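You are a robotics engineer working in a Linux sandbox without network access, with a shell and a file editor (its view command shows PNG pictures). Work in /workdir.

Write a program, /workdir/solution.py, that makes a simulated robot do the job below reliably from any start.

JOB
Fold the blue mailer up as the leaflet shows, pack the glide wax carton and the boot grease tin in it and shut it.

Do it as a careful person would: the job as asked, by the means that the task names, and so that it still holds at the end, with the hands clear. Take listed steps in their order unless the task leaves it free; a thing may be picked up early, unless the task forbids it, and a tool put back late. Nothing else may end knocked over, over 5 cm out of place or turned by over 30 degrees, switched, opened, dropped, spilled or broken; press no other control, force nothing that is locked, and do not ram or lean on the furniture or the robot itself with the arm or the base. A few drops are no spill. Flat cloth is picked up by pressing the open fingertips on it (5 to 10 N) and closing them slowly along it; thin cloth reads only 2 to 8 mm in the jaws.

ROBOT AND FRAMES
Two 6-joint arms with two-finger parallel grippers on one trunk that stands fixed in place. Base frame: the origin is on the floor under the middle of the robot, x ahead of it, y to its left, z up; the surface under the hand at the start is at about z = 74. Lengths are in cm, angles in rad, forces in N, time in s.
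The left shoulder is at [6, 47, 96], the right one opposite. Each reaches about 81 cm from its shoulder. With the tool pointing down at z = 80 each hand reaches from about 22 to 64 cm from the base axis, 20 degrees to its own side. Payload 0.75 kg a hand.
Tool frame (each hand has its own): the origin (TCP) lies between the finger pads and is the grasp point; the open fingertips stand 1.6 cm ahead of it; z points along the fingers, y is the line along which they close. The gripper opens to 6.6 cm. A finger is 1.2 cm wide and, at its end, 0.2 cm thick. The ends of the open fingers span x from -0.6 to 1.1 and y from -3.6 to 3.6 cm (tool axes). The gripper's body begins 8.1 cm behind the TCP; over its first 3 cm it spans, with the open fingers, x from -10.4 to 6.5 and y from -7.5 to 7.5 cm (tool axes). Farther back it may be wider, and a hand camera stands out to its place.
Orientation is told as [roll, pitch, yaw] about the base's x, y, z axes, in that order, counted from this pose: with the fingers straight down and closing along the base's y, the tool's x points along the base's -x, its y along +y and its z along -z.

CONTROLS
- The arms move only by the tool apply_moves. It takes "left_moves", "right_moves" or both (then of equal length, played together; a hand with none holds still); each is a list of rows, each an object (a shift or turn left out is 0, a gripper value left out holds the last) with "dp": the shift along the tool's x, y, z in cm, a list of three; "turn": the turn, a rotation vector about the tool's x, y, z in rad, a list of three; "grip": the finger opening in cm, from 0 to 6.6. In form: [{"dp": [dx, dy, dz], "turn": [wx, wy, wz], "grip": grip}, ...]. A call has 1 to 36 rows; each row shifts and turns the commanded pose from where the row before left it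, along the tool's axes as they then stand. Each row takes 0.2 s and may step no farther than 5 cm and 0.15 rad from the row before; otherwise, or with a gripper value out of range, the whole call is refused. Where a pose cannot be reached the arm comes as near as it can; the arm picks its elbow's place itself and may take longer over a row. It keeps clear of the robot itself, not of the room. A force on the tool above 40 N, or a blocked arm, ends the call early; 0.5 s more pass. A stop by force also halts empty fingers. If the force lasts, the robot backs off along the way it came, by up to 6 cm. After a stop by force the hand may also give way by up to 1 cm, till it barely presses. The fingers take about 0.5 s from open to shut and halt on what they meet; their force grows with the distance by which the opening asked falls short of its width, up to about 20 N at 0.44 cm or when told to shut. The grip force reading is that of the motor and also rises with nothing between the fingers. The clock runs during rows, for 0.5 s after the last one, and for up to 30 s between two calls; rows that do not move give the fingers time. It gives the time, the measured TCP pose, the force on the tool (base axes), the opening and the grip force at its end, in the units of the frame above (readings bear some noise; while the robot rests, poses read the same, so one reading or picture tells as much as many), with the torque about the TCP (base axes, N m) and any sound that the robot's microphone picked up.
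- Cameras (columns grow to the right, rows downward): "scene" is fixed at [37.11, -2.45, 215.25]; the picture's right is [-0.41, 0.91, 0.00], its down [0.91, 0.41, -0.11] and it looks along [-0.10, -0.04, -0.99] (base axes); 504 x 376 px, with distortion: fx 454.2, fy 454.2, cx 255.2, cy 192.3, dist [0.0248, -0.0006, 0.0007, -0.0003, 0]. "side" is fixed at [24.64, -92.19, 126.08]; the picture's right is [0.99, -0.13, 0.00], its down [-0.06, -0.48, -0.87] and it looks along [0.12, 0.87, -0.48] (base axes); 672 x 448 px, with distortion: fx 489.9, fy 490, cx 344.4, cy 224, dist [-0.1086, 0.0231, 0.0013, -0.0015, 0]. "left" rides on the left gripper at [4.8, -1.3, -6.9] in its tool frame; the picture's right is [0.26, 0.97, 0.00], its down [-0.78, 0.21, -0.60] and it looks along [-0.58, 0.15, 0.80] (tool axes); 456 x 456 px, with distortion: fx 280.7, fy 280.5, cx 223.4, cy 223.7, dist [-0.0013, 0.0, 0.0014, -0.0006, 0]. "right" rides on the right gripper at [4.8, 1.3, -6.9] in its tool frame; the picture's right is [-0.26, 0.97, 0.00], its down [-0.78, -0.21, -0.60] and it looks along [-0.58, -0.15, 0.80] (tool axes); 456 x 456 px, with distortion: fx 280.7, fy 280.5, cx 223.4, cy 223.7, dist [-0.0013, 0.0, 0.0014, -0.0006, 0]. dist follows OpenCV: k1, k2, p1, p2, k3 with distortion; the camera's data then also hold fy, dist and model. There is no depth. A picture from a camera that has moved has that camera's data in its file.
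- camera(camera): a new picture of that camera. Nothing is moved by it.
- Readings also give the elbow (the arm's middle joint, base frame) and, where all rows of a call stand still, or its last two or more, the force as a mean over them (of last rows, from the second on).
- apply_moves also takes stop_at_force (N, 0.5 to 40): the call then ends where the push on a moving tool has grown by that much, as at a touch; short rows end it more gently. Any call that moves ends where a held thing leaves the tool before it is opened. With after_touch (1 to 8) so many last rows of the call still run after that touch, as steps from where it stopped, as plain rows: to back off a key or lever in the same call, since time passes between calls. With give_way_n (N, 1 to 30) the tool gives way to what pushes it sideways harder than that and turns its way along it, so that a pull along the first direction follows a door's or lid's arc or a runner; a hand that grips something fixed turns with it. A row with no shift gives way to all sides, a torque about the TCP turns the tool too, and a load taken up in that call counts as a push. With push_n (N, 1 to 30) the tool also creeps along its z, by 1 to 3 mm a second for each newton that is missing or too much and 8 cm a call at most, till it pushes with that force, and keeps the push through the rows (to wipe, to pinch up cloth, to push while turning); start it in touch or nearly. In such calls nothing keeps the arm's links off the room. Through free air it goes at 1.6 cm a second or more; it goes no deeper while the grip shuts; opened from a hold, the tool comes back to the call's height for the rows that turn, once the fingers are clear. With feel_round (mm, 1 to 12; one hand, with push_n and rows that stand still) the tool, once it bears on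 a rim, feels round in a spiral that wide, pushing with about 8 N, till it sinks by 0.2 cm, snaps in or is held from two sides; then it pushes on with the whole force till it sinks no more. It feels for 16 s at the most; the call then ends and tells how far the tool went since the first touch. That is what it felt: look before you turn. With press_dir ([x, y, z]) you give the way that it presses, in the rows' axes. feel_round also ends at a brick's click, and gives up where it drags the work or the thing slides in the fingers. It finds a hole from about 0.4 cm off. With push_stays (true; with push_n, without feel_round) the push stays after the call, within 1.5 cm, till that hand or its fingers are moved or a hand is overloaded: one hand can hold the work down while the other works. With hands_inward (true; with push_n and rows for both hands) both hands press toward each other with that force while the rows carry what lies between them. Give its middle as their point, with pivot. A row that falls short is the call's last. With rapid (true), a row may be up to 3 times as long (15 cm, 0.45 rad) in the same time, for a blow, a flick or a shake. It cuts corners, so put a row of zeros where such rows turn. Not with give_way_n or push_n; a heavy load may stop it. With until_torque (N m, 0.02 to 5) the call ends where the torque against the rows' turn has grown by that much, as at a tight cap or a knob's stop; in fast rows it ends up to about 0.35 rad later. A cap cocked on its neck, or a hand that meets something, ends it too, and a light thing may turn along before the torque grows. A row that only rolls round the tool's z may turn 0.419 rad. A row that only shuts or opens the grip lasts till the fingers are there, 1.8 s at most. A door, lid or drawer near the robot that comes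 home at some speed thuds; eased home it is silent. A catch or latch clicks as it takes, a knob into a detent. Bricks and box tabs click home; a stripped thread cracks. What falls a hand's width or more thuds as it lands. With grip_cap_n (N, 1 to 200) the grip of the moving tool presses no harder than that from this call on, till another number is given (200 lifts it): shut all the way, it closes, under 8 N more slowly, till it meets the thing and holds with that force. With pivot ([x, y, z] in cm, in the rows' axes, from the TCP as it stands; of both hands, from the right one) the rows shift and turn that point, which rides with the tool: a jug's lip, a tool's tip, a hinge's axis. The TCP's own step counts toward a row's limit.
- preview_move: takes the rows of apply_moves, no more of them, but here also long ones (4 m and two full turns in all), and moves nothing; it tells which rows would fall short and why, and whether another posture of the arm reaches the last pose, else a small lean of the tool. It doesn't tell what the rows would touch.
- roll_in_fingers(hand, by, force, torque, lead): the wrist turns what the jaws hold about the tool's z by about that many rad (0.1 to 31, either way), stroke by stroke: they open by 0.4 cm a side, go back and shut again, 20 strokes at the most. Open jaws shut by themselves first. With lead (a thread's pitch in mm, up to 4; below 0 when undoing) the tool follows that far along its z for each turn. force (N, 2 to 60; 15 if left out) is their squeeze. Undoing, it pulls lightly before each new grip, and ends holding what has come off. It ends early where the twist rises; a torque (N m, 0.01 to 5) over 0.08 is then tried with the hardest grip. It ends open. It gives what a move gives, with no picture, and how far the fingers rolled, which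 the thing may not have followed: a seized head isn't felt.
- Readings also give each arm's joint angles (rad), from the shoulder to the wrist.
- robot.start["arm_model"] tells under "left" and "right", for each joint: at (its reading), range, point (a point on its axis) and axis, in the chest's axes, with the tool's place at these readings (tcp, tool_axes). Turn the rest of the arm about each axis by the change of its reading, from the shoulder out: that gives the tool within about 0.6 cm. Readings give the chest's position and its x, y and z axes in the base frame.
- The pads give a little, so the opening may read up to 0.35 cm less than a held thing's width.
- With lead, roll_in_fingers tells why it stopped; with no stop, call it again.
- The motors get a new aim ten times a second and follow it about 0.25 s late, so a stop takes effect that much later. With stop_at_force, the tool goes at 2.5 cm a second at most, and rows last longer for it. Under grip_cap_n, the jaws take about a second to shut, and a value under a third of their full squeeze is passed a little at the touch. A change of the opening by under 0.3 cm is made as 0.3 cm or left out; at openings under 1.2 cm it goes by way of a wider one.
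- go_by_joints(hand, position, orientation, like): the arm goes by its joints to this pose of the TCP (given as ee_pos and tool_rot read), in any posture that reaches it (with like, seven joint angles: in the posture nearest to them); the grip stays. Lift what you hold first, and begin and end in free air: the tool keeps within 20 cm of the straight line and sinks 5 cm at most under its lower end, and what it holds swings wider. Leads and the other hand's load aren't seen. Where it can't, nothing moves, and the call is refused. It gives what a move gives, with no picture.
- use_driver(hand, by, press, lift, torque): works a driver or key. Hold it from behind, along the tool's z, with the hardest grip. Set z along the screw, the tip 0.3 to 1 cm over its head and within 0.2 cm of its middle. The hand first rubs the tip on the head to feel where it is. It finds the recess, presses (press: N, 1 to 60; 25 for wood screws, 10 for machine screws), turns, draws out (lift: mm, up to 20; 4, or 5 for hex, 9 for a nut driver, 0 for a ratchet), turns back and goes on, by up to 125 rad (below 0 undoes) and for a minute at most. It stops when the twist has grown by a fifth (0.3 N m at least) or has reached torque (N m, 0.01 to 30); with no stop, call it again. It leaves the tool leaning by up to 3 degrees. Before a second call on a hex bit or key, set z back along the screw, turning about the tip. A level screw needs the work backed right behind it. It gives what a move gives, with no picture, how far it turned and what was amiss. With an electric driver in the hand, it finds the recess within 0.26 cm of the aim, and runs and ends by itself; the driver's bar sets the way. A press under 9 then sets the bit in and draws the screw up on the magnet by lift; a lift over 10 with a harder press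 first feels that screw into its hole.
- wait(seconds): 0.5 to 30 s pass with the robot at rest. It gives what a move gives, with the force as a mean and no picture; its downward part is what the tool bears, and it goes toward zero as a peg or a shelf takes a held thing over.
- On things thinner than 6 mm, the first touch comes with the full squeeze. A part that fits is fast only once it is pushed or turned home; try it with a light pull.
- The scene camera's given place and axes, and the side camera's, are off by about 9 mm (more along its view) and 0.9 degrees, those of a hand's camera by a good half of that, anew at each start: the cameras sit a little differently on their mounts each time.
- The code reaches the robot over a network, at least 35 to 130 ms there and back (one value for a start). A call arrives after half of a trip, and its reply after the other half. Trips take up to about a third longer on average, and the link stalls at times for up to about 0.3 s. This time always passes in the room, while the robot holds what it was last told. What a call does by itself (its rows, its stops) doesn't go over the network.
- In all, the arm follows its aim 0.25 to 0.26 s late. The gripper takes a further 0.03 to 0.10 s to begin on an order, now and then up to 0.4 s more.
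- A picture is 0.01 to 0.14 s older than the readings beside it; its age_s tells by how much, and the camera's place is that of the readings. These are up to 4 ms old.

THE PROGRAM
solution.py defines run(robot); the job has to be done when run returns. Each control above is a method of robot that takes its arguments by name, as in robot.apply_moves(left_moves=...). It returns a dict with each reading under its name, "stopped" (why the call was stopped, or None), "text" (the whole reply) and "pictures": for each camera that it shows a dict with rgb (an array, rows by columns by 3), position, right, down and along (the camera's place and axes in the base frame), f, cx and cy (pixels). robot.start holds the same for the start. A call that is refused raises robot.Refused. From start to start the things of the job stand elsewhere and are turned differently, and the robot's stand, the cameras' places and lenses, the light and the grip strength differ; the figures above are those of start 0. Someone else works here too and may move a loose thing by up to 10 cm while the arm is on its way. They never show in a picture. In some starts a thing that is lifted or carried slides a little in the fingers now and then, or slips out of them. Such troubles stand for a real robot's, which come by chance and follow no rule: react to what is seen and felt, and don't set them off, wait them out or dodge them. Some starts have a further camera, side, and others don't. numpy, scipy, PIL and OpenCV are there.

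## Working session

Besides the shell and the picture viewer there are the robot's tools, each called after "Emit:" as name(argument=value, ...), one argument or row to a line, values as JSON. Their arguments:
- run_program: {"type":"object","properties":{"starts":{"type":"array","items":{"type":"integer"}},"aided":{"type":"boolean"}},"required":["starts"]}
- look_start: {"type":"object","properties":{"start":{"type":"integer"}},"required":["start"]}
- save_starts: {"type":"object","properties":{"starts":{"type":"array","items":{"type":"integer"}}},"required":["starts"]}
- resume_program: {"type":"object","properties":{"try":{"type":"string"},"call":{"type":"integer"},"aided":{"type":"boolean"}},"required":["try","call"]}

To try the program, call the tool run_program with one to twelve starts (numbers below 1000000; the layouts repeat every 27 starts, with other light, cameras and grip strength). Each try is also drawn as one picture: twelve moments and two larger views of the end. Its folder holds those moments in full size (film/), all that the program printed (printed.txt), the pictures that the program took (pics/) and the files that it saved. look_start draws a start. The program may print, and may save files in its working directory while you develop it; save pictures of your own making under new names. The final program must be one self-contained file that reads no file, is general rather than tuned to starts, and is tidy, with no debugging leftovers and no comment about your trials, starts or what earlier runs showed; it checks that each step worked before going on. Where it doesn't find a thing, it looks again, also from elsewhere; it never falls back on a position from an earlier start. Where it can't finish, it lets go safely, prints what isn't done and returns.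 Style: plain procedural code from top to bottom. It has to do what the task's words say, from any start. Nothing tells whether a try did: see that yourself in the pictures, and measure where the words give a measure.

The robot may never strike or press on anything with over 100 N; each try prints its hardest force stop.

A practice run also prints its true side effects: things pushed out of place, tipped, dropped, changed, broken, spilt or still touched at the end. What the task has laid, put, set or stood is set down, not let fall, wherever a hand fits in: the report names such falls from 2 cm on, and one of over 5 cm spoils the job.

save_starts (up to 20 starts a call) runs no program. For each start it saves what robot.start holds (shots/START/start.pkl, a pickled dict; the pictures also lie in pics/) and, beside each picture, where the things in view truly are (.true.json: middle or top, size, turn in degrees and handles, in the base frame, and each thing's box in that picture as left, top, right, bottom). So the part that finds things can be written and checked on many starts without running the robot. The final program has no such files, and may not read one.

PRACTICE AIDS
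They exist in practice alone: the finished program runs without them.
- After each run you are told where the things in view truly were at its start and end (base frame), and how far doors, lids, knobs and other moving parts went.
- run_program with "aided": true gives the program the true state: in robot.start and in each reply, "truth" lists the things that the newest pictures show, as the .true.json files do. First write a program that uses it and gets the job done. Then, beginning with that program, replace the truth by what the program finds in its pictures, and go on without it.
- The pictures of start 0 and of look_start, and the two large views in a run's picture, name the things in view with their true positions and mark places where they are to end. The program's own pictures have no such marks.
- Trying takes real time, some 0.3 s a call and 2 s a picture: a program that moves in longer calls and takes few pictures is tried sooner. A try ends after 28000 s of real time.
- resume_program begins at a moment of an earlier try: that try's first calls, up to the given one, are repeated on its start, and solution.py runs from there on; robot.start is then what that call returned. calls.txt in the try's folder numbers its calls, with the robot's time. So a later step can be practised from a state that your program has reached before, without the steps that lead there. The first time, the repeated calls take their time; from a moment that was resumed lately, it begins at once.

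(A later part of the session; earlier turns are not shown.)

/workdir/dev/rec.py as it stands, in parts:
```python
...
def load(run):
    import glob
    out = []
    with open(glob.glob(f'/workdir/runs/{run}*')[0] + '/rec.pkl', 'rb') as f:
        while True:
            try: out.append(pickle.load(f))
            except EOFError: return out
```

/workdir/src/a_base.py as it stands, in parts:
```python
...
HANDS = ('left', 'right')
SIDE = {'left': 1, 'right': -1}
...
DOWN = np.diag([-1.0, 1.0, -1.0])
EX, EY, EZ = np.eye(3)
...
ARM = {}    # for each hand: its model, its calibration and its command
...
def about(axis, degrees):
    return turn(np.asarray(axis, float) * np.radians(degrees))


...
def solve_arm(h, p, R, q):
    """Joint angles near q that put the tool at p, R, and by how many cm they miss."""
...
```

```bash
cd /workdir; cat src/b_cal.py src/c_box.py src/e_moves.py src/f_steps.py
```

```text
# ---------------------------------------------------------------- cameras

def view_of(pic, place, axes):
    """A camera: its picture, lens, place and axes (right, down, along as columns)."""
    return dict(rgb=pic['rgb'].astype(np.float32), f=np.array([pic['f'], pic.get('fy', pic['f'])]),
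                centre=np.array([pic['cx'], pic['cy']]), dist=np.array(pic.get('dist', np.zeros(5)), float),
                at=np.array(place, float), axes=np.array(axes, float))


def hand_camera(h, q, cal=None):
    k = ARM[h]['cal'] if cal is None else cal
    p, R = true_chain(h, q, k)[:2]
    return p + R @ (ARM[h]['cam_at'] + k[12:15]), R @ turn(k[15:18]) @ ARM[h]['cam_axes']


def look(name):
    pic = S['robot'].camera(camera=name)['pictures'][name]
    if name in HANDS:
        view = view_of(pic, *hand_camera(name, joints(name)))
    else:
        view = view_of(pic, pic['position'], np.array([pic['right'], pic['down'], pic['along']]).T)
        view = shifted(view, S.get(name, np.zeros(6)))
    view.update(name=name, q={h: joints(h) for h in HANDS}, grip={h: S['now'][h + '_opening'] for h in HANDS})
    return view


def shifted(view, x):
    return dict(view, at=view['at'] + x[:3], axes=turn(x[3:6]) @ view['axes'])


def project(view, points):
    c = (np.asarray(points, float) - view['at']) @ view['axes']
    z = np.maximum(c[..., 2], 1e-3)
    x, y = np.clip(c[..., 0] / z, -1.6, 1.6), np.clip(c[..., 1] / z, -1.6, 1.6)
    k1, k2, p1, p2, _ = view['dist']
    r2 = x * x + y * y
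    d = 1 + k1 * r2 + k2 * r2 * r2
    return np.stack([x * d + 2 * p1 * x * y + p2 * (r2 + 2 * x * x),
                     y * d + p1 * (r2 + 2 * y * y) + 2 * p2 * x * y], -1) * view['f'] + view['centre']


def sample(image, uv, outside=np.nan):
    return map_coordinates(image, [uv[..., 1], uv[..., 0]], order=1, cval=outside)


def normals(view, points, along, outward):
    """Pixels of edge points and the unit vectors that point out of the edge there."""
    uv = project(view, points)
    t = project(view, points + 0.02 * along) - uv
    n = np.stack([t[:, 1], -t[:, 0]], 1) / (np.linalg.norm(t, axis=1)[:, None] + 1e-9)
    return uv, n * np.sign(((project(view, points + 0.02 * outward) - uv) * n).sum(1))[:, None]


def robust_step(residual, x, spread, scale, weight=0.25):
    """One Gauss-Newton step with a prior of zero; gives the new x and the data's information matrix."""
    r = residual(x)
    J = np.stack([(residual(x + e) - r) / 1e-4 for e in np.eye(len(x)) * 1e-4], 1)
    w = weight / (scale ** 2 + r ** 2)
    info = J.T @ (J * w[:, None])
    return x - np.linalg.solve(info + np.diag(spread ** -2.0), J.T @ (w * r) + x / spread ** 2), info


HALF = [(-11.95, 1.0), (-11.95, 9.0), (-11.65, 9.0), (-11.65, 11.9), (-10.3, 14.2), (-6.4, 14.2), (-5.7, 14.2), (-5.7, 15.63), (-5.4, 15.63), (-5.15, 22.45), (5.15, 22.45), (5.4, 15.63), (5.7, 15.63), (5.7, 14.2), (6.4, 14.2), (10.3, 14.2), (11.65, 11.9), (11.65, 9.0), (11.94, 9.0), (12.1, 8.2), (12.6, 9.8), (13.8, 11.2), (15.3, 12.4), (17.0, 13.55), (20.4, 13.55), (22.2, 8.2), (22.9, 8.2), (22.9, 7.7), (26.5, 7.7), (27.9, 7.1), (28.5, 5.7)]


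def flat_outline():
    corners = np.array(HALF + [(u, -v) for u, v in HALF[::-1]])
    points, along = [], []
    for a, b in zip(corners[:-1], corners[1:]):
        length = np.linalg.norm(b - a)
        for s in np.arange(0.3, length - 0.25, 0.35) if length > 0.9 else []:
            points.append([*(a + (b - a) * s / length), 0.3])
            along.append([*((b - a) / length), 0])
    return np.array(points), np.array(along)


def fit_flat(view, place, widths=(40, 40, 30, 20, 12, 8, 5, 3, 3)):
    """How the camera must be shifted and turned to see the flat blank at place; with its information."""
    points, along = flat_outline()
    Rz = turn([0, 0, place[2]])
    points, along = points @ Rz.T + [place[0], place[1], TABLE], along @ Rz.T
    blue = view['rgb'][..., 2] - view['rgb'][..., 0]
    share = blue / (view['rgb'].sum(-1) + 40)
    x = np.zeros(6)
    for width in widths:
        uv, n = normals(shifted(view, x), points, along, np.cross(EZ, along))
        steps = np.arange(-width - 4, width + 4.1, 0.5)
        line = uv[:, None] + n[:, None] * steps[None, :, None]
        B, G = sample(share, line), sample(blue, line)
        fall = np.where((B[:, :-16] > 0.12) & (np.minimum(B[:, 16:], B[:, 12:-4]) < -0.02), G[:, 7:-9] - G[:, 9:-7], -1)
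        fall = np.nan_to_num(fall, nan=-1)
        k, good = fall.argmax(1), fall.max(1) > 5
        if good.sum() < 30:
            return x, np.zeros((6, 6)), 9.0, 0
        near = np.take_along_axis(G, k[:, None] + np.arange(1, 15), 1)[good]
        found = steps[k[good] + 1] + 0.5 * (np.clip(near / near[:, :1], 0, 1).sum(1) - 0.5)
        target = uv[good] + n[good] * found[:, None]

        def residual(x):
            return ((project(shifted(view, x), points[good]) - target) * n[good]).sum(1)
        for _ in range(3):
            x, info = robust_step(residual, x, np.r_[[1.0] * 3, [0.08] * 3], max(0.5, width / 6))
    return x, info, np.median(np.abs(residual(x))), int((np.abs(residual(x)) < 1).sum())


def finger_edges():
    """Points, directions and outward directions of the open fingers' edges, in tool axes."""
    out = []
    for s in (1, -1):
        for d in np.linspace(0.2, 3.2, 12):
            out.append([[-0.19 - 0.196 * d, s * 3.3, 1.64 - d], [-0.196, 0, -1], [-1, 0, 0]])
            out.append([[0.85 + 0.222 * d, s * (3.26 + 0.37 * d), 1.64 - d], [0.222, s * 0.37, -1], [1, s * 0.3, 0]])
        for x in np.linspace(-0.03, 0.69, 8):
            out.append([[x, s * 3.3, 1.64], [1, 0, 0], [0, 0, 1]])
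    return np.array(out, float).transpose(1, 0, 2)


def fit_mount(h, views):
    """The hand camera's shift and turn on its mount, from where it sees its own open fingers."""
    light = np.percentile([v['rgb'].sum(-1) for v in views], 70, axis=0).astype(np.float32)
    view = dict(views[0], at=ARM[h]['cam_at'], axes=ARM[h]['cam_axes'])
    points, along, outward = finger_edges()
    grid = np.array(np.meshgrid(*[np.arange(-1.5, 1.51, 0.1)] * 3)).reshape(3, -1).T
    soft = cv2.GaussianBlur(np.log(light + 30), (0, 0), 2)
    inner = sample(soft, project(view, (points - 0.2 * outward)[::2] - grid[:, None]), 5)
    outer = sample(soft, project(view, (points + 0.2 * outward)[::2] - grid[:, None]), 5)
    x = np.r_[grid[(outer - inner).mean(1).argmax()], 0, 0, 0]
    for width in (8, 5, 3, 2):
        uv, n = normals(shifted(view, x), points, along, outward)
        steps = np.arange(-width - 1, width + 1.1, 0.25)
        G = sample(light, uv[:, None] + n[:, None] * steps[None, :, None], 0)
        target = uv + n * steps[cv2.GaussianBlur(G[:, 8:] - G[:, :-8], (9, 1), 1.5).argmax(1) + 4][:, None]
        for _ in range(3):
            x, info = robust_step(lambda x: ((project(shifted(view, x), points) - target) * n).sum(1),
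                                  x, CAL_SPREAD[12:18], max(0.4, width / 5))
    return x, info


def whitener(info, floor):
    """A matrix that scales a 6-vector's error to unit size, given its information and a least spread."""
    cov = np.linalg.inv(info + np.diag([0.1] * 3 + [10.0] * 3)) + np.diag(np.square(floor))
    return np.linalg.cholesky(np.linalg.inv(cov)).T


def calibrate(sights, mounts, place):
    """Fit both arms and the blank's place to the camera poses seen against the blank."""
    n = len(CAL_SPREAD)
    spread = np.r_[CAL_SPREAD, CAL_SPREAD, 2, 2, 0.1]

    def residual(x):
        out = []
        for h, q, at, axes, scale in sights:
            p, R = hand_camera(h, q, x[HANDS.index(h) * n:][:n])
            Rz = turn([0, 0, place[2] + x[-1]])
            origin = np.array([place[0] + x[-3], place[1] + x[-2], TABLE])
            out.append(scale @ np.r_[Rz.T @ (p - origin) - at, turn_of(Rz.T @ R @ axes.T)])
        for h, (mount, scale) in mounts.items():
            out.append(scale @ (x[HANDS.index(h) * n:][12:18] - mount))
        return np.concatenate(out)
    x = np.r_[ARM['left']['cal'], ARM['right']['cal'], 0, 0, 0]
    for scale in (30, 10, 4, 3):
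        x, _ = robust_step(residual, x, spread, scale, scale ** 2)
    ARM['left']['cal'], ARM['right']['cal'] = x[:n], x[n:2 * n]
    return np.array(place) + x[-3:], np.sqrt(np.mean(residual(x) ** 2))


def sight_of(h, view, place, **options):
    """The hand camera's pose in the blank's frame, or None if the blank was not seen well."""
    x, info, error, count = fit_flat(view, place, **options)
    if error > 0.6 or count < 70:
        return None
    seen, Rz = shifted(view, x), turn([0, 0, place[2]])
    B = np.kron(np.eye(2), Rz)
    return (h, view['q'][h], Rz.T @ (seen['at'] - [place[0], place[1], TABLE]), Rz.T @ seen['axes'],
            whitener(B.T @ info @ B, [0.05] * 3 + [0.002] * 3))


# ---------------------------------------------------------------- the mailer

# The blank's own axes: u toward the lid, v to the left, z up, from the middle of its bottom.
CARD = 0.3


def panel_table():
    """Each panel's parent, a point on its crease, the way it points when flat, and its flat outline."""
    def both(half):
        return half + [(u, -v) for u, v in half[::-1]]
    table = {'base': (None, (0, 0), (1, 0), both([(-5.65, 9.33), (5.65, 9.33)])),
             'front': ('base', (-5.65, 0), (-1, 0), both([(-11.95, 9), (-5.65, 9)])),
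             'back': ('base', (5.65, 0), (1, 0), both([(5.65, 9), (11.94, 9)])),
             'lid': ('back', (11.94, 0), (1, 0), both([(11.94, 8.2), (22.9, 8.2)])),
             'flap': ('lid', (22.9, 0), (1, 0), both([(22.9, 7.7), (26.5, 7.7), (27.9, 7.1), (28.5, 5.7)]))}
    ear = [(6.0, 9), (6.0, 14.2), (10.3, 14.2), (11.65, 11.9), (11.65, 9)]
    wing = [(12.1, 8.2), (12.6, 9.8), (13.8, 11.2), (15.3, 12.4), (17, 13.55), (20.4, 13.55), (22.2, 8.2)]
    for h, s in SIDE.items():
        for name, parent, outline in [('front ear', 'front', [(-u, v) for u, v in ear[::-1]]),
                                      ('back ear', 'back', ear), ('wing', 'lid', wing),
                                      ('outer', 'base', [(-5.7, 9.33), (-5.7, 15.63), (5.7, 15.63), (5.7, 9.33)]),
                                      ('top', h + ' outer', [(-5.7, 15.63), (-5.7, 16.3), (5.7, 16.3), (5.7, 15.63)]),
                                      ('inner', h + ' top', [(-5.4, 16.3), (-5.15, 22.45), (5.15, 22.45), (5.4, 16.3)])]:
            table[h + ' ' + name] = (parent, (0, s * outline[0][1]), (0, s), [(u, s * v) for u, v in outline][::s])
    return table


PANELS = panel_table()


def panel_poses(angles):
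    """For each panel the turn and shift that take its flat place to its folded one."""
    poses = {'base': (np.eye(3), np.zeros(3))}
    for name, (parent, point, way, _) in list(PANELS.items())[1:]:
        R, t = poses[parent]
        A, c = about([way[1], -way[0], 0], angles.get(name, 0)), np.array([*point, CARD / 2])
        poses[name] = R @ A, R @ (c - A @ c) + t
    return poses


def on_panel(name, u, v, z, angles):
    """Where a point of the flat blank comes to lie."""
    R, t = panel_poses(angles)[name]
    return R @ [u, v, z] + t


# ---------------------------------------------------------------- moves about the mailer

TIP = np.array([0.33, 0, 1.64])


def to_world(point):
    x, y, yaw = S['place']
    return np.array([x, y, TABLE]) + turn([0, 0, yaw]) @ np.asarray(point, float)


def to_blank(point):
    return turn([0, 0, -S['place'][2]]) @ (point - to_world([0, 0, 0]))


def stance(h, point, rise, swing=0, roll=0, grip=0, finger=0):
    """The tool's place, axes and opening that put a fingertip at a point of the blank's frame.

    The hand stands to its own side, rise degrees above the table and swung toward the lid.
    finger is 1 for the outer fingertip, -1 for the inner one and 0 for the point between them.
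    """
    s = SIDE[h]
    R = turn([0, 0, S['place'][2]]) @ about(EZ, -s * swing) @ about(EX, s * (rise - 90)) @ DOWN @ about(EZ, s * roll)
    return to_world(point) - R @ (TIP + [0, s * finger * grip / 2, 0]), R, grip


def fingertip(h, finger=0):
    """Where a fingertip is, in the blank's frame."""
    p, R = pose(h)
    return to_blank(p + R @ (TIP + [0, SIDE[h] * finger * S['now'][h + '_opening'] / 2, 0]))


def go(h, *stops, step=2.5, **options):
    return play({h: joint_path(h, stops, step)}, **options)


def shift(h, by, grip=None, **options):
    """Move the tool by a vector of the blank's frame."""
    return move(h, goal_pose(h)[0] + turn([0, 0, S['place'][2]]) @ np.asarray(by, float), grip=grip, **options)


def pause(seconds):
    S['now'] = S['robot'].wait(seconds=seconds)


def touch_down(h, finger=0):
    """Lower the hand from just above the table until it stops."""
    for _ in range(8):
        before = fingertip(h, finger)[2]
        by = np.clip(before - 0.55, 0.25, 0.8)
        shift(h, [0, 0, -by], step=0.25)
        if before - fingertip(h, finger)[2] < 0.4 * by and before < 0.9:
            return
    raise Trouble('the %s hand does not find the table' % h)


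def bear_down(h, force):
    """Make a hand that touches something press on it, in such a way that the soft arm does not skid."""
    p = goal_pose(h)[0]
    outward = unit((p - ARM[h]['point'][0]) * [1, 1, 0])
    move(h, p - (EZ + 0.85 * outward) * force / 10, step=0.5)


def hold(h, u, v, rise=55, swing=0, roll=0, force=12):
    """Pin the blank to the table with shut fingers."""
    go(h, stance(h, [u, v + SIDE[h] * 2, 9], rise, swing, roll), stance(h, [u, v, 1.2], rise, swing, roll))
    touch_down(h)
    bear_down(h, force - 2)


def let_go(h, height=8):
    """Take the pressure off a hand that pins the blank, and lift it."""
    move(h, pose(h)[0], step=0.5)
    shift(h, [0, SIDE[h] * height / 4, height])


def swing_force(h, force):
    """Make the arm push inward about its first joint, the softest, with about this many N."""
    lever = np.linalg.norm((pose(h)[0] - ARM[h]['point'][0])[:2]) / 100
    ARM[h]['trim'][0] = force * lever / 82


def lift_edge(h, u, v, length, angle, rise=85, force=12):
    """Push a fingertip against a flat panel's outer edge at (u, v) and drag the edge up."""
    s = SIDE[h]
    go(h, stance(h, [u, s * (v + 1.5), 5], rise, grip=OPEN, finger=1), stance(h, [u, s * (v + 0.6), 1.0], rise, grip=OPEN, finger=1))
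    touch_down(h, 1)
    swing_force(h, force)
    play({h: [(ARM[h]['goal'], OPEN)]})
    shift(h, [0, 0, pose(h)[0][2] - goal_pose(h)[0][2] - 0.05], step=0.04); sh('ease', h, s)
    ARM[h]['goal'][0] = joints(h)[0]
    p, R = goal_pose(h)
    way = [turn([0, 0, S['place'][2]]) @ [0, -s * length * (1 - np.cos(a)), length * np.sin(a)]
           for a in np.radians(np.linspace(0, angle, 9)[1:])]
    go(h, *[(p + d, R, OPEN) for d in way], step=0.15); sh('up', h, s)
    pause(3)
    swing_force(h, 0)
    shift(h, [0, s * 2.5, 0]); sh('off', h, s)


# ---------------------------------------------------------------- front and back wall

END = {'front': -1, 'back': 1}


def under_wall(h, wall, angle, v):
    """The open hand with its lower fingertip under the end of the front or back wall, which stands at angle."""
    point = on_panel(wall, END[wall] * 10.2, SIDE[h] * v, np.interp(angle, [0, 70, 110, 140], [0, -0.5, -0.55, -0.4]), {wall: angle})
    swing = np.interp(angle, [20, 70], [0, 10]) if wall == 'back' else 0
    return stance(h, point, np.interp(angle, [0, 50], [40, 34]), swing, 0, OPEN, 1)


def behind_wall(h, angle, v=None):
    """The shut hand with its fingertips behind the end of the back wall."""
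    v = np.interp(angle, [90, 130], [8, 6]) if v is None else v
    point = on_panel('back', 10.3, SIDE[h] * v, np.interp(angle, [0, 60, 100, 140], [-0.2, -0.5, -0.5, -0.35]), {'back': angle})
    return stance(h, point, np.interp(angle, [0, 50, 90, 140], [40, 30, 32, 45]), np.interp(angle, [0, 70, 100], [0, 27, 32]))


def sweep(first, last):
    return np.linspace(first, last, 2 + int(abs(last - first) / 10))


def scoop_wall(h, wall, angle):
    """Slide the lower finger under the wall's raised ear, up to its crease, and raise the wall."""
    e, s = END[wall], SIDE[h]

    def at(u, v, z):
        return stance(h, [e * u, s * v, z], 42, grip=OPEN, finger=1)
    go(h, at(9.3, 17, 3), at(9.3, 15.2, 0.9))
    go(h, at(9.3, 14.2, 0.5), at(9.8, 9.6, 0.5), step=0.5); sh('root', h, s)
    go(h, under_wall(h, wall, 12, 9.2), step=0.3); sh('12', h, s)
    go(h, *[under_wall(h, wall, a, np.interp(a, [12, 40], [9.2, 7.6])) for a in sweep(12, angle)], step=0.6); sh('top', h, s)
```

```bash
cd /workdir; cat dev/dev.py dev/exp.py dev/exp_survey.py dev/fake.py dev/clear.py dev/shape.py dev/c1.py dev/mont.py
```

```text
# ------------------------------------------------ development only
import sys, pickle, os
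sys.path.insert(0, '/workdir/dev')
from rec import Rec
def log(*a):
    with open('log.txt', 'a') as f: print(S['robot'].n, ' '.join(map(str, a)).replace(', ', ',').replace('.0,', ',').replace('.0]', ']'), file=f)
def rr(a, n=2): return np.round(a, n).tolist()
SHORT = {'front wall': 'F', 'back wall': 'B', 'lid': 'L', 'tuck flap': 'T', 'blue mailer': 'M'}
TR = {}
def truth():
    r = getattr(S['robot'], 'last', None) if 'last' in S['robot'].__dict__ else S['robot'].start
    for t in r.get('truth') or []:
        n = t['name'].replace('blue mailer ', '')
        TR[SHORT.get(n) or ''.join(w[0] for w in n.split())] = dict(t, n=S['robot'].n)
    return TR
def angles():
    T = truth(); m = T['M']
    return 'M%s,%d%s ' % (m['centre'][:2], m['yaw'] + 90, ',t%d' % m['tilt'] if m['tilt'] else '') + ' '.join('%s=%d%s' % (n, round(t['now']), '' if t['n'] == S['robot'].n else '?') for n, t in sorted(T.items()) if abs(t.get('now', 0)) > 0.9)
def true_place():
    T = truth(); m = T['M']; a = np.radians(m['yaw'] + 90)
    if 'low' in T and 'row' in T and T['low']['n'] == T['row']['n'] == m['n']:
        d = np.array(T['low']['pivot']) - T['row']['pivot']; a = 0.6 * (np.arctan2(d[1], d[0]) - np.pi / 2) + 0.4 * a
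    return np.array([m['centre'][0], m['centre'][1], a])
def save(tag):
    pickle.dump(({k: v for k, v in S.items() if k not in ('robot', 'now')}, ARM), open('state_%s.pkl' % tag, 'wb')); log('SAVED', tag)
def restore(robot, run, tag):
    import glob
    s, a = pickle.load(open(glob.glob('/workdir/runs/%s*' % run)[0] + '/state_%s.pkl' % tag, 'rb'))
    S.update(s); ARM.update(a); S.update(robot=robot, now=robot.start)
def status(tag, h, pt=(0, 0, 0)):
    p, R = pose(h); g, G = goal_pose(h); pt = np.array(pt, float)
    extra = S['now']['text'].split('chest axes')[1].split('\n', 1)[1:] if 'chest axes' in S['now']['text'] else ''
    log(tag, h[0], rr(p + R @ pt), 'e', rr(p + R @ pt - g - G @ pt), 'F', rr(S['now'][h + '_ft_force'], 0), 'g', S['now'][h + '_opening'], angles(), extra or '')
def wait(s):
    S['now'] = S['robot'].wait(seconds=s); log('wait', s, angles())
def W(u, v, z=0):
    x, y, a = S['place']
    return np.array([x, y, TABLE]) + turn([0, 0, a]) @ [u, v, z]
def D(u, v, z=0):
    return turn([0, 0, S['place'][2]]) @ [u, v, z]
def B(p):
    x, y, a = S['place']
    return turn([0, 0, -a]) @ (np.array(p) - [x, y, TABLE])
def tip(h, s=0):
    return np.array([0.3, s * S['now'][h + '_opening'] / 2, 1.64])
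def st(tag, h, s=0):
    p, R = pose(h); g, G = goal_pose(h); pt = tip(h, s)
    extra = [l[-70:] for l in S['now']['text'].split('\n') if 'reach' in l or 'sound' in l or 'heard' in l]
    log(tag, h[0], rr(B(p + R @ pt)), 'e', rr(p + R @ pt - g - G @ pt), 'F', rr(S['now'][h + '_ft_force'], 0), 'g', S['now'][h + '_opening'], angles(), S['now']['stopped'] or '', extra or '')
def goto(h, at, R, grip, s=0, **kw):
    return move(h, at - R @ [0.3, s * grip / 2, 1.64], R, grip, **kw)
def snap(*names):
    for n in names or ('side',):
        S['robot'].camera(camera=n)
def touch(h, depth, s=0):
    """go down till the tool lags by depth"""
    for i in range(8):
        lag = pose(h)[0][2] - goal_pose(h)[0][2]
        if i and lag > depth - 0.05: break
        move(h, goal_pose(h)[0] - EZ * (0.6 if i == 0 else min(0.35, depth - lag + 0.05)), step=0.5); st('touch', h, s)
def retruth():
    S['place'] = true_place() + S['gauge']
def sh(tag, h, s=0):
    p, R = pose(h); g, G = goal_pose(h); pt = tip(h, s)
    log(tag, rr(B(p + R @ pt)), 'e', rr(p + R @ pt - g - G @ pt, 1), 'F', rr(S['now'][h + '_ft_force'], 0), S['now'][h + '_opening'], angles(), S['now']['stopped'] or '')
NAMES = {'F': 'front', 'B': 'back', 'L': 'lid', 'T': 'flap'}
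for h_ in HANDS: NAMES.update({h_[0] + k: h_ + ' ' + n for k, n in dict(fe='front ear', be='back ear', lw='wing', ow='outer', wt='top', iw='inner').items()})
def measure_true():
    S['now'] = dict(S['now'], **S['robot'].wait(seconds=0.5)); retruth()
    S['angles'] = {NAMES[k]: t['now'] for k, t in TR.items() if k in NAMES}
def begin(robot, run, tag):
    robot = Rec(robot); restore(robot, run, tag); snap('scene'); truth()
    return robot
def run(robot):
    begin(robot, '026', 'ear')
    h = 'right'; o = 'left'; s = -1
    let_go(o); hold(o, -1, -1, rise=45, swing=-12, force=25); sh('hold', o); measure_true()
    scoop_wall(h, 'back', 68); pause(5)
    go(h, *[under_wall(h, 'back', a, 8.5) for a in sweep(68, 8)], step=1); shift(h, [0, -7, 0]); sh('rest', h, s); save('back0')
    go(h, behind_wall(h, 12, 14), behind_wall(h, 12, 7), step=1); sh('in', h); snap('side')
    def at(a, r=5.6):
        return stance(h, on_panel('back', 5.65 + r, -7, -0.4, {'back': a}), np.interp(a, [0, 50, 90, 140], [40, 30, 32, 45]), np.interp(a, [0, 70, 100], [0, 27, 32]))
    for a in range(25, 150, 12):
        go(h, at(a), step=0.4); sh('w%d' % a, h)
        if a in (73, 109): snap('side')
        if truth()['B']['now'] > 100 or S['now']['stopped']: break
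    sh('holder', o); snap('side')
    go(h, *[at(b) for b in sweep(a, 30)], step=1); sh('rest', h)
def survey(place):
    sights, views = [], {h: [] for h in HANDS}
    c = np.array([place[0], place[1], TABLE])
    for h in HANDS:
        s = SIDE[h]
        move(OTHER[h], [33, -s * 33, 96], DOWN)
        for dx, dy, z, roll, pitch, yaw in [(0, 16, 22, 10, 0, 10), (-4, 18, 14, 45, 0, 0), (-3, 8, 12, 25, 10, 30), (4, 12, 13, 35, 15, 70),
                                            (0, 20, 12, 20, 0, 95), (-4, 6, 16, 20, -10, 60), (3, 14, 15, 50, 20, 30), (-2, 18, 14, 0, 10, 45)]:
            R = about(EX, -s * roll) @ about(EY, pitch) @ about(EZ, -s * yaw) @ DOWN
            move(h, c + [dx, s * dy, z], R)
            v = look(h); views[h].append(v)
            t = sight_of(h, v, place)
            if t: sights.append(t)
            else: log('no sight', h, dx, dy)
    mounts = {}
    for h in HANDS:
        x, info = fit_mount(h, views[h]); mounts[h] = x, whitener(info, [0.06] * 3 + [0.002] * 3)
    place, rms = calibrate(sights, mounts, place)
    for h in HANDS: log(h, 'mount', rr(mounts[h][0][:3]), rr(ARM[h]['cal'][12:15]), 'q', rr(np.degrees(ARM[h]['cal'][:6]), 1), 'base', rr(ARM[h]['cal'][6:9]))
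    log('place', rr(place, 3), 'rms', rr(rms), len(sights))
    return place
def run(robot):
    robot = Rec(robot); set_up(robot)
    S['place'] = survey(true_place()); save('cal')
    move('left', [33, 33, 96], DOWN)
    h = 'right'
    for roll, pitch, grip, pt in ((0, 0, 6.6, (0.3, -3.3, 1.6)), (30, 0, 6.6, (0.3, -3.3, 1.6)), (55, 0, 6.6, (0.3, -3.3, 1.6)), (30, 0, 0, (0.3, 0, 1.6)), (0, -30, 0, (0.85, 0, 1.6))):
        R = about(EX, roll) @ about(EY, pitch) @ DOWN; pt = np.array(pt)
        at = lambda z: np.array([33, -27, z]) - R @ pt
        move(h, at(80), R, grip); status('up', h, pt)
        move(h, at(75.2), step=1); status('near', h, pt); settle(h); status('settled', h, pt)
        for z in np.arange(74.9, 73.5, -0.2):
            move(h, at(z)); status('d', h, pt)
            if pose(h)[0][2] - goal_pose(h)[0][2] > 0.4: break
        move(h, at(80)); ARM[h]['trim'][:] = 0
"""Kinematic stand-in: python3 dev/fake.py RUN CALL  (dry-runs solution.py from that recorded reply)"""
import sys, os, copy, pickle, numpy as np
sys.path.insert(0, '/workdir/dev')
from rec import load
G = {}
exec(compile(open('/workdir/solution.py').read(), '/workdir/solution.py', 'exec'), G)
class Fake:
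    class Refused(Exception): pass
    def __init__(s, start):
        s.start = start; s.now = dict(start); s.cmd = {}; s.q = {}; s.pics = dict(start.get('pictures') or {})
    def init(s):
        if not s.cmd:
            for h in G['HANDS']:
                s.q[h] = np.array(s.now[h + '_joint angles'])[G['JOINTS']]; s.cmd[h] = G['ARM'][h]['sent']
    def put(s, h):
        a = G['ARM'][h]; q = a['goal'].copy()
        p, R = G['true_chain'](h, q)[:2]; g = a['grip']
        low = min((p + R @ [0.3, k * g / 2, 1.64])[2] for k in (-1, 1))
        if low < 74.15: q = G['solve_arm'](h, p + [0, 0, 74.15 - low], R, q)[0]
        j = np.zeros(7); j[G['JOINTS']] = q; p, R = G['chain'](h, q)[:2]
        s.now = dict(s.now); s.now.update({h + '_joint angles': j.tolist(), h + '_ee_pos': p.tolist(), h + '_opening': g, 'stopped': None,
            h + '_tool_rot': G['Rotation'].from_matrix(R @ G['DOWN']).as_euler('xyz').tolist()})
    def apply_moves(s, **kw):
        for h in G['HANDS']:
            if h + '_moves' in kw: s.put(h)
        return s.now
    def go_by_joints(s, hand, **kw): s.put(hand); return s.now
    def wait(s, **kw): return s.now
    def camera(s, camera): return dict(s.now, pictures=s.pics)
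if __name__ == '__main__':
    rec = load(sys.argv[1]); r = {}
    for x in rec:
        if x[0] <= int(sys.argv[2]): r.update({k: v for k, v in x[3].items() if v is not None and not (isinstance(v, (list, dict)) and not v)}, stopped=None)
    os.makedirs('/tmp/fake', exist_ok=True); os.chdir('/tmp/fake'); open('log.txt', 'w')
    G['run'](Fake(r))
    if len(sys.argv) > 3: print(open('log.txt').read())
    print('dry run ok')
"""Clearances in the blank's frame (z=0 table). exec after src files."""
import sys; sys.path.insert(0,'/workdir/dev')
for f in ('a_base','b_cal','c_box'): exec(open('/workdir/src/%s.py'%f).read())
from shape import gripper
import pickle
from scipy.spatial import cKDTree
_s,_a=pickle.load(open('/workdir/runs/010_start13/state_cal.pkl','rb')); ARM.update(_a)
def poly_dist(P,poly):
    poly=np.array(poly,float); a=poly; b=np.roll(poly,-1,0); d=b-a
    rel=P[:,None,:2]-a; t=np.clip((rel*d).sum(-1)/(d*d).sum(-1),0,1)
    e=np.linalg.norm(rel-t[...,None]*d,axis=-1).min(1)
    cr=d[:,0]*rel[...,1]-d[:,1]*rel[...,0]; ins=(cr<=1e-9).all(1)|(cr>=-1e-9).all(1)
    z=P[:,2]-0.15; d=np.hypot(np.where(ins,0,e),z)-0.15
    if ins.any() and z[ins].max()>0>z[ins].min(): d=d*0-min(z[ins].max(),-z[ins].min(),e[ins].max())-0.15
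    return d
def cloud(h,at,R,g,s=0,skip=0.0):
    p=np.array(at)-R@[0.3,s*g/2,1.64]
    return {k:(P[P[:,2]<1.64-skip] if k[0]=='f' and skip else P)@R.T+p for k,P in gripper(round(g,1),h).items()}
def clearance(h,at,R,g,angles,s=0,skip=1.0,xc=36,other=None,ignore=()):
    out={}; poses=panel_poses(angles)
    for k,P in cloud(h,at,R,g,s,skip).items():
        for n,(A,t) in poses.items():
            if n not in ignore: out[k+'/'+n]=poly_dist((P-t)@A,PANELS[n][3]).min()
        out[k+'/table']=P[:,2].min()
        out[k+'/plate']=np.linalg.norm(np.maximum(0,np.c_[P[:,0]+xc-16.5,4.3-P[:,2],P[:,2]-9.3]),axis=1).min()-1
        if other is not None: out[k+'/hand']=cKDTree(np.vstack(list(other.values()))).query(P)[0].min()-0.3
    return out
def worst(c,n=3): return ' '.join('%s=%.1f'%(k,v) for k,v in sorted(c.items(),key=lambda kv:kv[1])[:n])
def reach(h,at,R,g=0,s=0,xc=36,yc=0):
    p=np.array(at)-R@[0.3,s*g/2,1.64]+[xc,yc,TABLE]
    q,m=solve_arm(h,np.array([36,SIDE[h]*20,88.]),DOWN,np.array([0.6,0.2,1.8,0,1.1,0.6])); p0,R0=true_chain(h,q)[:2]; w=turn_of(R@R0.T)
    for i in range(1,9): q,m=solve_arm(h,p0+(p-p0)*i/8,turn(w*i/8)@R0,q)
    return q,m
def tool(s,el,az,roll=0):
    e,a=np.radians([el,az]); f=np.array([np.cos(e)*np.sin(a),s*np.cos(e)*np.cos(a),np.sin(e)])
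    return about(EZ,-s*az)@about(EX,-s*(90-el))@DOWN@about(EZ,s*roll)
import numpy as np
import functools
def box(x,y,z,step=0.8):
    g=[np.linspace(a,b,max(2,int(abs(b-a)/step)+2)) for a,b in (x,y,z)]
    P=np.array(np.meshgrid(*g)).reshape(3,-1).T
    m=sum((P[:,i]==g[i][0])|(P[:,i]==g[i][-1]) for i in range(3))>=1
    return P[m]
@functools.lru_cache(None)
def gripper(g,hand='right'):
    parts={}
    for s,n in((1,'f+'),(-1,'f-')):
        P=[]
        for d in np.arange(0,9.01,0.4):
            x0,x1=-0.19-0.196*d,0.85+0.222*min(d,7); t=min(0.2+0.37*d,2.9)
            P+=[[x,s*(g/2+y),1.64-d] for x in np.linspace(x0,x1,4) for y in (0,t)]
        parts[n]=np.array(P)
    parts['rail']=box((-2.8,2.8),(-7.5,7.5),(-9.6,-7.4))
    parts['body']=box((-2.6,2.6),(-3.2,3.2),(-21,-9.6),1.5)
    parts['d405']=np.r_[box((-10.8,-6),(-2.1,2.1),(-12.5,-8.8)),box((-6,-2.6),(-1.5,1.5),(-13,-11))]
    y=1.5 if hand=='right' else -1.5; parts['cam']=box((3,6.6),(y-1,y+1),(-9.2,-7.0))
    return parts
exec(open('/workdir/dev/clear.py').read())
def wp(e,s,a,r,v): return on_panel('back' if e>0 else 'front', e*(5.65+r), s*v, -0.2, {'back':a,'front':a})
for e,other in((-1,{'back':47}),(1,{'front':88})):
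    n='back' if e>0 else 'front'
    for a,v,rise,sw in((15,8.5,40,0),(30,8.5,36,5),(50,8.5,30,15),(70,8.5,28,25),(90,8,32,30),(105,7,38,32),(120,6,45,32),(135,5,52,28),(146,5,55,25)):
        A=dict(other,**{n:a}); at=wp(e,-1,a,4.8,v); R=tool(-1,rise,e*sw)
        c=clearance('right',at,R,0,A,skip=1.2); q,m=reach('right',at,R,xc=35)
        print(n,a,worst(c),'| miss %.1f'%m,np.round(q,1))
    for hu,hv,rise,sw in((-3,3,55,0),(-3,5,40,0),(0,7,35,0),(3,7,35,0),(3,5,40,10),(-3,7,35,-15),(-3.5,7.5,30,-10)):
        out=[]
        for a in(60,90,105,120,130,146):
            A=dict(other,**{n:a}); c=clearance('left',[hu,hv,0.3],tool(1,rise,sw),0,A,skip=1.2,ignore=('base',)); out.append(worst(c,1))
        print(' holder',hu,hv,rise,sw,out)
import sys,glob,cv2,numpy as np,os
# usage: mont.py run pattern cols size [first last]
d=glob.glob(f'/workdir/runs/{sys.argv[1]}*')[0]
fs=sorted(f for p in sys.argv[2].split(',') for f in glob.glob(f'{d}/pics/*{p}*.png'))
if len(sys.argv)>5: fs=[f for f in fs if int(sys.argv[5])<=int(os.path.basename(f).split('_')[0])<=int(sys.argv[6])]
cols=int(sys.argv[3]);sz=int(sys.argv[4])
ims=[]
for f in fs:
    i=cv2.imread(f)
    if i.shape[0]==i.shape[1]: i=i[::-1,::-1]
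    else:
        h,w=i.shape[:2]; i=i[:,(w-h)//2:(w+h)//2]
    i=cv2.resize(i,(sz,sz),interpolation=cv2.INTER_AREA if sz<i.shape[0] else cv2.INTER_CUBIC).copy()
    cv2.putText(i,os.path.basename(f)[:-4],(3,14),0,0.5,(0,255,255),1); ims.append(i)
while len(ims)%cols: ims.append(ims[0]*0)
cv2.imwrite('/workdir/v/a.png',np.vstack([np.hstack(ims[i:i+cols]) for i in range(0,len(ims),cols)]))
```

View /workdir/start0/pics/000_side.png

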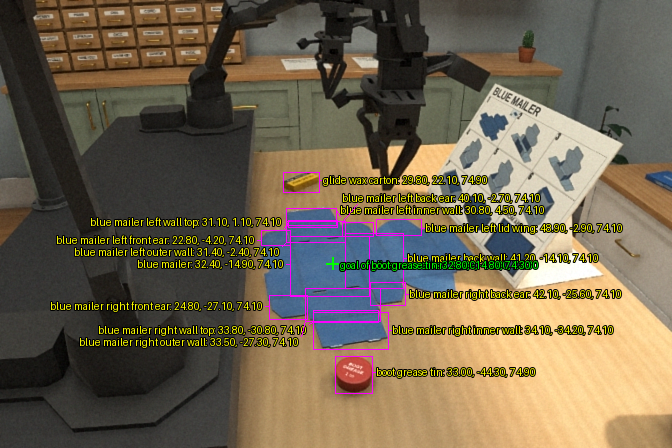

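View /workdir/start0/pics/000_scene.png

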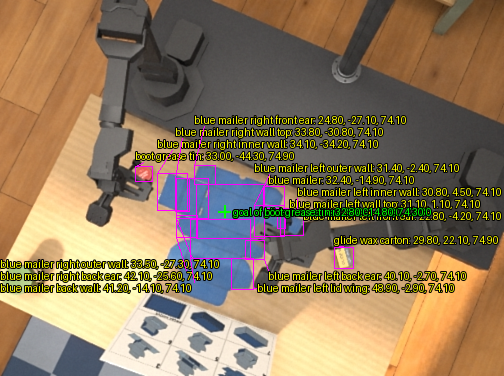

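```bash
cd /workdir; ls v pics | head -60; ls shots/13 shots/13/pics; cat shots/13/pics/000_scene.true.json | python3 -c "
import json,sys
for t in json.load(sys.stdin): print(json.dumps(t))" | cut -c1-420; cat runs/028_start13/log.txt; python3 dev/lay.py | head -30
```

```text
pics:

v:
a.png
b.png
blank_avg.png
c.png
shots/13:
pics
start.pkl

shots/13/pics:
000_left.json
000_left.png
000_left.true.json
000_right.json
000_right.png
000_right.true.json
000_scene.json
000_scene.png
000_scene.true.json
000_side.json
000_side.png
000_side.true.json
"time_s"
"things"
8 hold [-1.12,-0.93,0.49] e [0.9,-1.6,2.6] F [7,-11,14] 0.0 M[36.7,0.4],-1 rbe=15 
11 root [10.04,-9.93,0.44] e [0.2,-0.3,-0.1] F [-9,-6,4] 6.6 M[36.7,0.5],-1 rbe=35 
12 12 [10.27,-9.61,0.4] e [0.1,-0.4,-0.5] F [-9,-6,3] 6.6 M[36.7,0.5],-1 rbe=36 
13 top [8.14,-8.04,3.58] e [0.2,-0.4,-0.5] F [6,2,-7] 6.6 M[36.7,0.6],0 B=2 L=-1 rbe=106 
16 rest [10.18,-15.64,0.37] e [-0,-0.1,-0.2] F [10,4,-8] 6.6 M[36.7,0.6],0 L=-1? rbe=60 
16 SAVED back0
17 in [11.74,-8.45,0.28] e [1.4,-1.5,-0.4] F [-9,-10,4] 0.0 M[36.7,0.7],0 B=4 rbe=69 
19 w25 [11.56,-8.35,1.03] e [0.5,-1.4,-1] F [-11,-9,1] 0.0 M[36.7,0.7],0 B=14 rbe=69 rlw=-1 
20 w37 [11.25,-8.44,2.05] e [0.7,-1.5,-1] F [-10,-8,1] 0.0 M[36.7,0.7],0 B=23 rbe=69 rlw=-3 
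21 w49 [10.79,-8.56,3.06] e [1,-1.6,-1] F [-10,-8,1] 0.0 M[36.7,0.7],1 B=31 rbe=76 rlw=-2 
22 w61 [8.79,-7.29,4.11] e [-0.1,-0.3,-0.7] F [-6,-3,1] 0.0 M[36.7,0.8],1 B=9 L=-2 rbe=114 rlw=-1 
23 w73 [7.76,-7.29,4.91] e [-0.1,-0.3,-0.4] F [1,2,-6] 0.0 M[36.7,0.8],1 B=9 L=-2 rbe=110 rlw=-1 
25 w85 [6.61,-7.44,5] e [-0.1,-0.5,-0.7] F [12,6,-7] 0.0 M[36.7,0.8],1 B=9 L=-2 rbe=108 rlw=-1 
26 w97 [5.37,-7.34,5.23] e [-0.2,-0.3,-0.5] F [14,6,-8] 0.0 M[36.7,0.8],1 B=9 L=-2 rbe=107 rlw=-1 
27 w109 [4.29,-7.25,5.06] e [-0.1,-0.3,-0.6] F [13,6,-8] 0.0 M[36.7,0.8],1 B=9 L=-2 rbe=97 rlw=-1 
29 w121 [3.11,-7.23,4.69] e [-0.2,-0.2,-0.5] F [12,8,-8] 0.0 M[36.7,0.8],1 B=9 L=-2? rbe=63 rlw=-1 
30 w133 [2.13,-7.33,4.16] e [-0.1,-0.3,-0.5] F [12,6,-8] 0.0 M[36.7,0.8],1 B=9 L=-2? rbe=63 rlw=-1 
31 w145 [1.14,-7.29,3.38] e [-0.3,-0.3,-0.4] F [10,5,-7] 0.0 M[36.7,0.8],1 B=9 L=-2? rbe=63 rlw=-1 
31 holder [-1.16,-0.54,0.54] e [1,-1.3,2.7] F [2,-2,19] 0.0 M[36.7,0.8],1 B=9 L=-2? rbe=63 rlw=-1 
33 rest [10.75,-7.23,2.13] e [-0.1,-0.2,-0.3] F [12,5,-8] 0.0 M[36.7,0.8],1 B=6 L=-2 rbe=28 rlw=-1 
0 [32.4, -14.9] 5 carton [29.8, 22.1] [1, 37] tin [33.0, -44.3] [-2, -29] True
1 [28.4, 2.2] 10 carton [54.6, 26.4] [30, 19] tin [40.0, -29.0] [6, -33] True
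2 [34.1, 10.9] 38 carton [34.7, 43.2] [20, 25] tin [52.0, -23.3] [-7, -38] True
3 [28.6, -3.8] -8 carton [33.1, 29.9] [0, 34] tin [48.2, -31.7] [23, -25] True
4 [28.8, -8.7] 24 carton [42.4, 24.0] [26, 24] tin [39.6, -47.5] [-6, -40] True
5 [34.7, -2.7] 3 carton [32.6, 30.7] [0, 33] tin [45.3, -34.6] [9, -32] True
6 [28.4, -14.1] 30 carton [57.3, 23.0] [44, 18] tin [37.0, -44.0] [-8, -30] True
7 [28.9, -1.3] -17 carton [33.5, 30.8] [-5, 32] tin [42.6, -38.5] [24, -32] True
8 [33.9, -4.4] -18 carton [35.9, 27.5] [-8, 31] tin [43.9, -29.7] [17, -21] True
9 [23.1, -10.3] -9 carton [34.5, 23.0] [6, 35] tin [34.9, -40.9] [16, -28] True
10 [34.5, -5.7] -39 carton [37.7, 24.1] [-16, 25] tin [42.3, -40.3] [28, -22] True
11 [27.5, -2.4] -27 carton [32.0, 27.8] [-10, 29] tin [42.1, -40.5] [30, -27] True
12 [30.7, -8.0] -27 carton [30.5, 21.4] [-14, 26] tin [46.2, -36.8] [27, -19] True
13 [36.8, 0.3] -1 carton [48.6, 25.7] [11, 26] tin [44.0, -35.3] [8, -35] True
14 [34.6, 7.0] -26 carton [40.1, 37.9] [-9, 30] tin [48.3, -30.7] [29, -28] True
15 [23.9, -11.8] 3 carton [37.9, 14.7] [15, 26] tin [36.0, -32.2] [11, -21] True
16 [34.5, -8.1] -24 carton [31.6, 20.6] [-14, 25] tin [30.5, -40.8] [10, -31] True
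17 [32.4, -7.9] 4 carton [40.5, 38.9] [11, 46] tin [29.6, -38.1] [-5, -30] True
18 [30.6, 2.2] -39 carton [27.4, 43.1] [-28, 30] tin [49.5, -26.9] [33, -11] True
19 [32.5, 4.2] -30 carton [40.9, 38.0] [-10, 33] tin [29.7, -31.4] [15, -32] True
20 [31.9, -2.7] -23 carton [40.5, 44.0] [-10, 46] tin [35.4, -28.5] [13, -22] True
21 [27.2, -6.3] 6 carton [32.6, 25.2] [9, 31] tin [44.9, -51.9] [13, -47] True
22 [34.1, -3.1] 13 carton [36.3, 30.1] [10, 32] tin [28.5, -32.1] [-12, -27] True
23 [28.0, -7.3] -6 carton [36.5, 24.9] [5, 33] tin [31.6, -35.9] [7, -28] True
24 [23.2, 1.2] -2 carton [41.8, 29.1] [18, 29] tin [46.5, -15.4] [24, -16] True
25 [22.3, -3.2] 4 carton [33.2, 25.3] [13, 28] tin [31.9, -40.8] [7, -38] True
26 [34.9, -2.9] -2 carton [53.9, 16.7] [18, 20] tin [40.4, -35.0] [7, -32] True
```

```bash
cd /workdir; python3 -c "
import json
d=json.load(open('shots/13/pics/000_scene.true.json'))
for t in d['things']: print(json.dumps(t))" | cut -c1-480; cat dev/rec.py; ls runs; python3 - <<'E'
import cv2
i=cv2.imread('/workdir/shots/13/pics/000_side.png'); print(i.shape)
E
```

```text
{"name": "blue mailer", "centre": [36.8, 0.3, 74.1], "size": [18.6, 11.3, 0.3], "yaw": -91.0, "tilt": 0, "foot_top_z": [74.0, 74.3], "box": [215, 182, 281, 267]}
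{"name": "glide wax carton", "centre": [48.6, 25.7, 74.9], "size": [8.5, 4.2, 1.8], "yaw": -35.0, "tilt": 0, "foot_top_z": [74.0, 75.8], "box": [228, 112, 261, 131]}
{"name": "blue mailer inside", "top": [37.2, 0.2, 74.3], "size": [14.2, 8.6], "yaw": -91.0}
{"name": "boot grease tin", "centre": [44.0, -35.3, 74.9], "size": [5.2, 5.2, 1.9], "yaw": -97.0, "tilt": 0, "foot_top_z": [74.0, 75.9], "box": [345, 328, 370, 353]}
{"name": "blue mailer right wall top", "centre": [36.5, -15.7, 74.1], "moves": "turns", "axis": [-1.0, 0.02, 0.0], "pivot": [36.5, -15.4, 74.1], "now": 0.0, "shut_open": [90.0, 0.0], "box": [263, 287, 272, 292]}
{"name": "blue mailer right outer wall", "centre": [36.6, -12.2, 74.1], "moves": "turns", "axis": [-1.0, 0.02, 0.0], "pivot": [36.6, -9.1, 74.1], "now": -0.0, "shut_open": [90.0, 0.0], "box": [250, 261, 268, 291]}
{"name": "blue mailer right inner wall", "centre": [36.5, -19.2, 74.1], "handles": [[36.4, -21.5, 74.1]], "moves": "turns", "axis": [-1.0, 0.02, 0.0], "pivot": [36.5, -16.1, 74.1], "now": 0.0, "shut_open": [90.0, 0.0], "box": [265, 278, 316, 301]}
{"name": "blue mailer right back ear", "centre": [45.3, -11.4, 74.1], "handles": [[44.8, -13.3, 74.1]], "moves": "turns", "axis": [-1.0, 0.02, 0.0], "pivot": [45.5, -8.9, 74.1], "now": 0.0, "shut_open": [90.0, 0.0]}
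{"name": "blue mailer right front ear", "centre": [27.9, -11.1, 74.1], "handles": [[28.3, -13.0, 74.1]], "moves": "turns", "axis": [-1.0, 0.02, 0.0], "pivot": [27.8, -8.6, 74.1], "now": -0.0, "shut_open": [90.0, 0.0], "box": [227, 266, 258, 294]}
{"name": "blue mailer left outer wall", "centre": [37.0, 12.7, 74.1], "moves": "turns", "axis": [1.0, -0.02, 0.0], "pivot": [37.0, 9.6, 74.1], "now": -0.0, "shut_open": [90.0, 0.0], "box": [205, 161, 255, 201]}
{"name": "blue mailer left front ear", "centre": [28.3, 11.9, 74.1], "handles": [[28.8, 13.8, 74.1]], "moves": "turns", "axis": [1.0, -0.02, 0.0], "pivot": [28.1, 9.4, 74.1], "now": -0.0, "shut_open": [90.0, 0.0], "box": [191, 187, 214, 214]}
{"name": "blue mailer right lid wing", "centre": [54.1, -10.6, 74.1], "handles": [[55.2, -12.9, 74.1]], "moves": "turns", "axis": [-1.0, 0.02, 0.0], "pivot": [53.9, -8.3, 74.1], "now": 0.0, "shut_open": [90.0, 0.0], "box": [325, 222, 351, 239]}
{"name": "blue mailer left wall top", "centre": [37.1, 16.2, 74.1], "moves": "turns", "axis": [1.0, -0.02, 0.0], "pivot": [37.1, 15.9, 74.1], "now": 0.0, "shut_open": [90.0, 0.0], "box": [205, 161, 242, 180]}
{"name": "blue mailer back wall", "centre": [45.6, 0.1, 74.1], "moves": "turns", "axis": [-0.02, -1.0, 0.0], "pivot": [42.5, 0.1, 74.1], "now": -0.0, "shut_open": [90.0, 0.0], "box": [256, 172, 294, 215]}
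{"name": "blue mailer left inner wall", "centre": [37.2, 19.7, 74.1], "handles": [[37.2, 22.0, 74.1]], "moves": "turns", "axis": [1.0, -0.02, 0.0], "pivot": [37.1, 16.6, 74.1], "now": 0.0, "shut_open": [90.0, 0.0], "box": [196, 143, 241, 178]}
{"name": "blue mailer front wall", "centre": [28.0, 0.4, 74.1], "moves": "turns", "axis": [0.02, 1.0, 0.0], "pivot": [31.2, 0.4, 74.1], "now": 0.0, "shut_open": [90.0, 0.0], "box": [194, 203, 249, 278]}
"""Development wrapper: records every call and reply."""
import pickle, time, os
class Rec:
    def __init__(self, robot):
        self.r = robot; self.start = robot.start; self.Refused = robot.Refused; self.n = 0
        self.f = open('rec.pkl', 'wb'); self.dump('start', {}, robot.start)
    def dump(self, name, kw, r):
        d = dict(r); d['pictures'] = {k: dict(v) for k, v in (r.get('pictures') or {}).items()}
        pickle.dump((self.n, name, kw, d, time.time()), self.f); self.f.flush()
    def __getattr__(self, name):
        def call(**kw):
            r = getattr(self.r, name)(**kw); self.n += 1; self.dump(name, kw, r); self.last = r
            return r
        return call
def load(run):
    import glob
    out = []
    with open(glob.glob(f'/workdir/runs/{run}*')[0] + '/rec.pkl', 'rb') as f:
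        while True:
            try: out.append(pickle.load(f))
            except EOFError: return out
003_start0
004_start13
005_start13
006_start13
007_start13
008_start13
008_start26
009_start13
010_start13
011_start13
012_start13
013_start13
014_start13
015_start13
016_start13
017_start13
018_start13
019_start13
020_start13
021_start13
022_start13
023_start13
024_start13
025_start13
026_start13
027_start13
028_start13
(448, 672, 3)
```

```bash
cd /workdir; cat > dev/c2.py <<'E'
exec(open('/workdir/dev/clear.py').read())
print(np.round(ARM['left']['range'],2).tolist())
for h in HANDS:
    s=SIDE[h]
    for at in ([0,s*9,6],[-11,s*2,1],[0,s*20,1]):
        out=[]
        for yaw in range(-180,181,30):
            R=about(EZ,yaw)@DOWN
            q,m=solve_arm(h,np.array(at)+[36,0,75.6],DOWN,np.array([-s*0.8,0.4,1.2,0,1.3,-s*0.8]))
            for k in range(1,7): q,m=solve_arm(h,np.array(at)+[36,0,75.6],about(EZ,yaw*k/6)@DOWN,q)
            out.append('%d:%s'%(yaw,'%.1f'%q[5] if m<0.1 else 'x'))
        print(h,at,np.round(q[:5],2),' '.join(out))
E
python3 dev/c2.py; python3 - <<'E'
import pickle,numpy as np
s=pickle.load(open('/workdir/shots/13/start.pkl','rb'))
for h in ('left','right'):
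    m=s['arm_model'][h]; print(h,{k:np.round(v,2).tolist() for k,v in m.items()})
E
```

```text
[[-3.05, 3.05], [-1.82, 1.22], [0.03, 3.11], [-3.05, 3.05], [-1.83, 2.2], [-3.05, 3.05]]
left [0, 9, 6] [ 0.92  0.64  1.47 -0.06  1.04] -180:-2.2 -150:-1.7 -120:-1.2 -90:-0.7 -60:-0.1 -30:0.4 0:0.9 30:1.4 60:1.9 90:2.5 120:3.0 150:x 180:x
left [-11, 2, 1] [ 1.19  0.74  1.46 -0.06  0.94] -180:-2.0 -150:-1.4 -120:-0.9 -90:-0.4 -60:0.1 -30:0.6 0:1.2 30:1.7 60:2.2 90:2.7 120:x 150:x 180:x
left [0, 20, 1] [ 0.75  0.54  1.88 -0.06  0.73] -180:-2.4 -150:-1.9 -120:-1.4 -90:-0.8 -60:-0.3 -30:0.2 0:0.7 30:1.3 60:1.8 90:2.3 120:2.8 150:x 180:x
right [0, -9, 6] [0.88 0.63 1.47 0.08 1.03] -180:x -150:x -120:x -90:2.5 -60:2.0 -30:1.5 0:0.9 30:0.4 60:-0.1 90:-0.6 120:-1.2 150:-1.7 180:-2.2
right [-11, -2, 1] [1.15 0.74 1.46 0.08 0.93] -180:x -150:x -120:x -90:2.8 -60:2.2 -30:1.7 0:1.2 30:0.7 60:0.2 90:-0.4 120:-0.9 150:-1.4 180:-1.9
right [0, -20, 1] [0.71 0.53 1.87 0.08 0.72] -180:x -150:x -120:2.9 -90:2.3 -60:1.8 -30:1.3 0:0.8 30:0.2 60:-0.3 90:-0.8 120:-1.3 150:-1.9 180:-2.4Traceback (most recent call last):
  File "<stdin>", line 4, in <module>
    return _wrapfunc(a, 'round', decimals=decimals, out=out)
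    return _wrapit(obj, method, *args, **kwds)
    result = getattr(arr, method)(*args, **kwds)
numpy._core._exceptions._UFuncOutputCastingError: Cannot cast ufunc 'multiply' output from dtype('float64') to dtype('bool') with casting rule 'same_kind'
```

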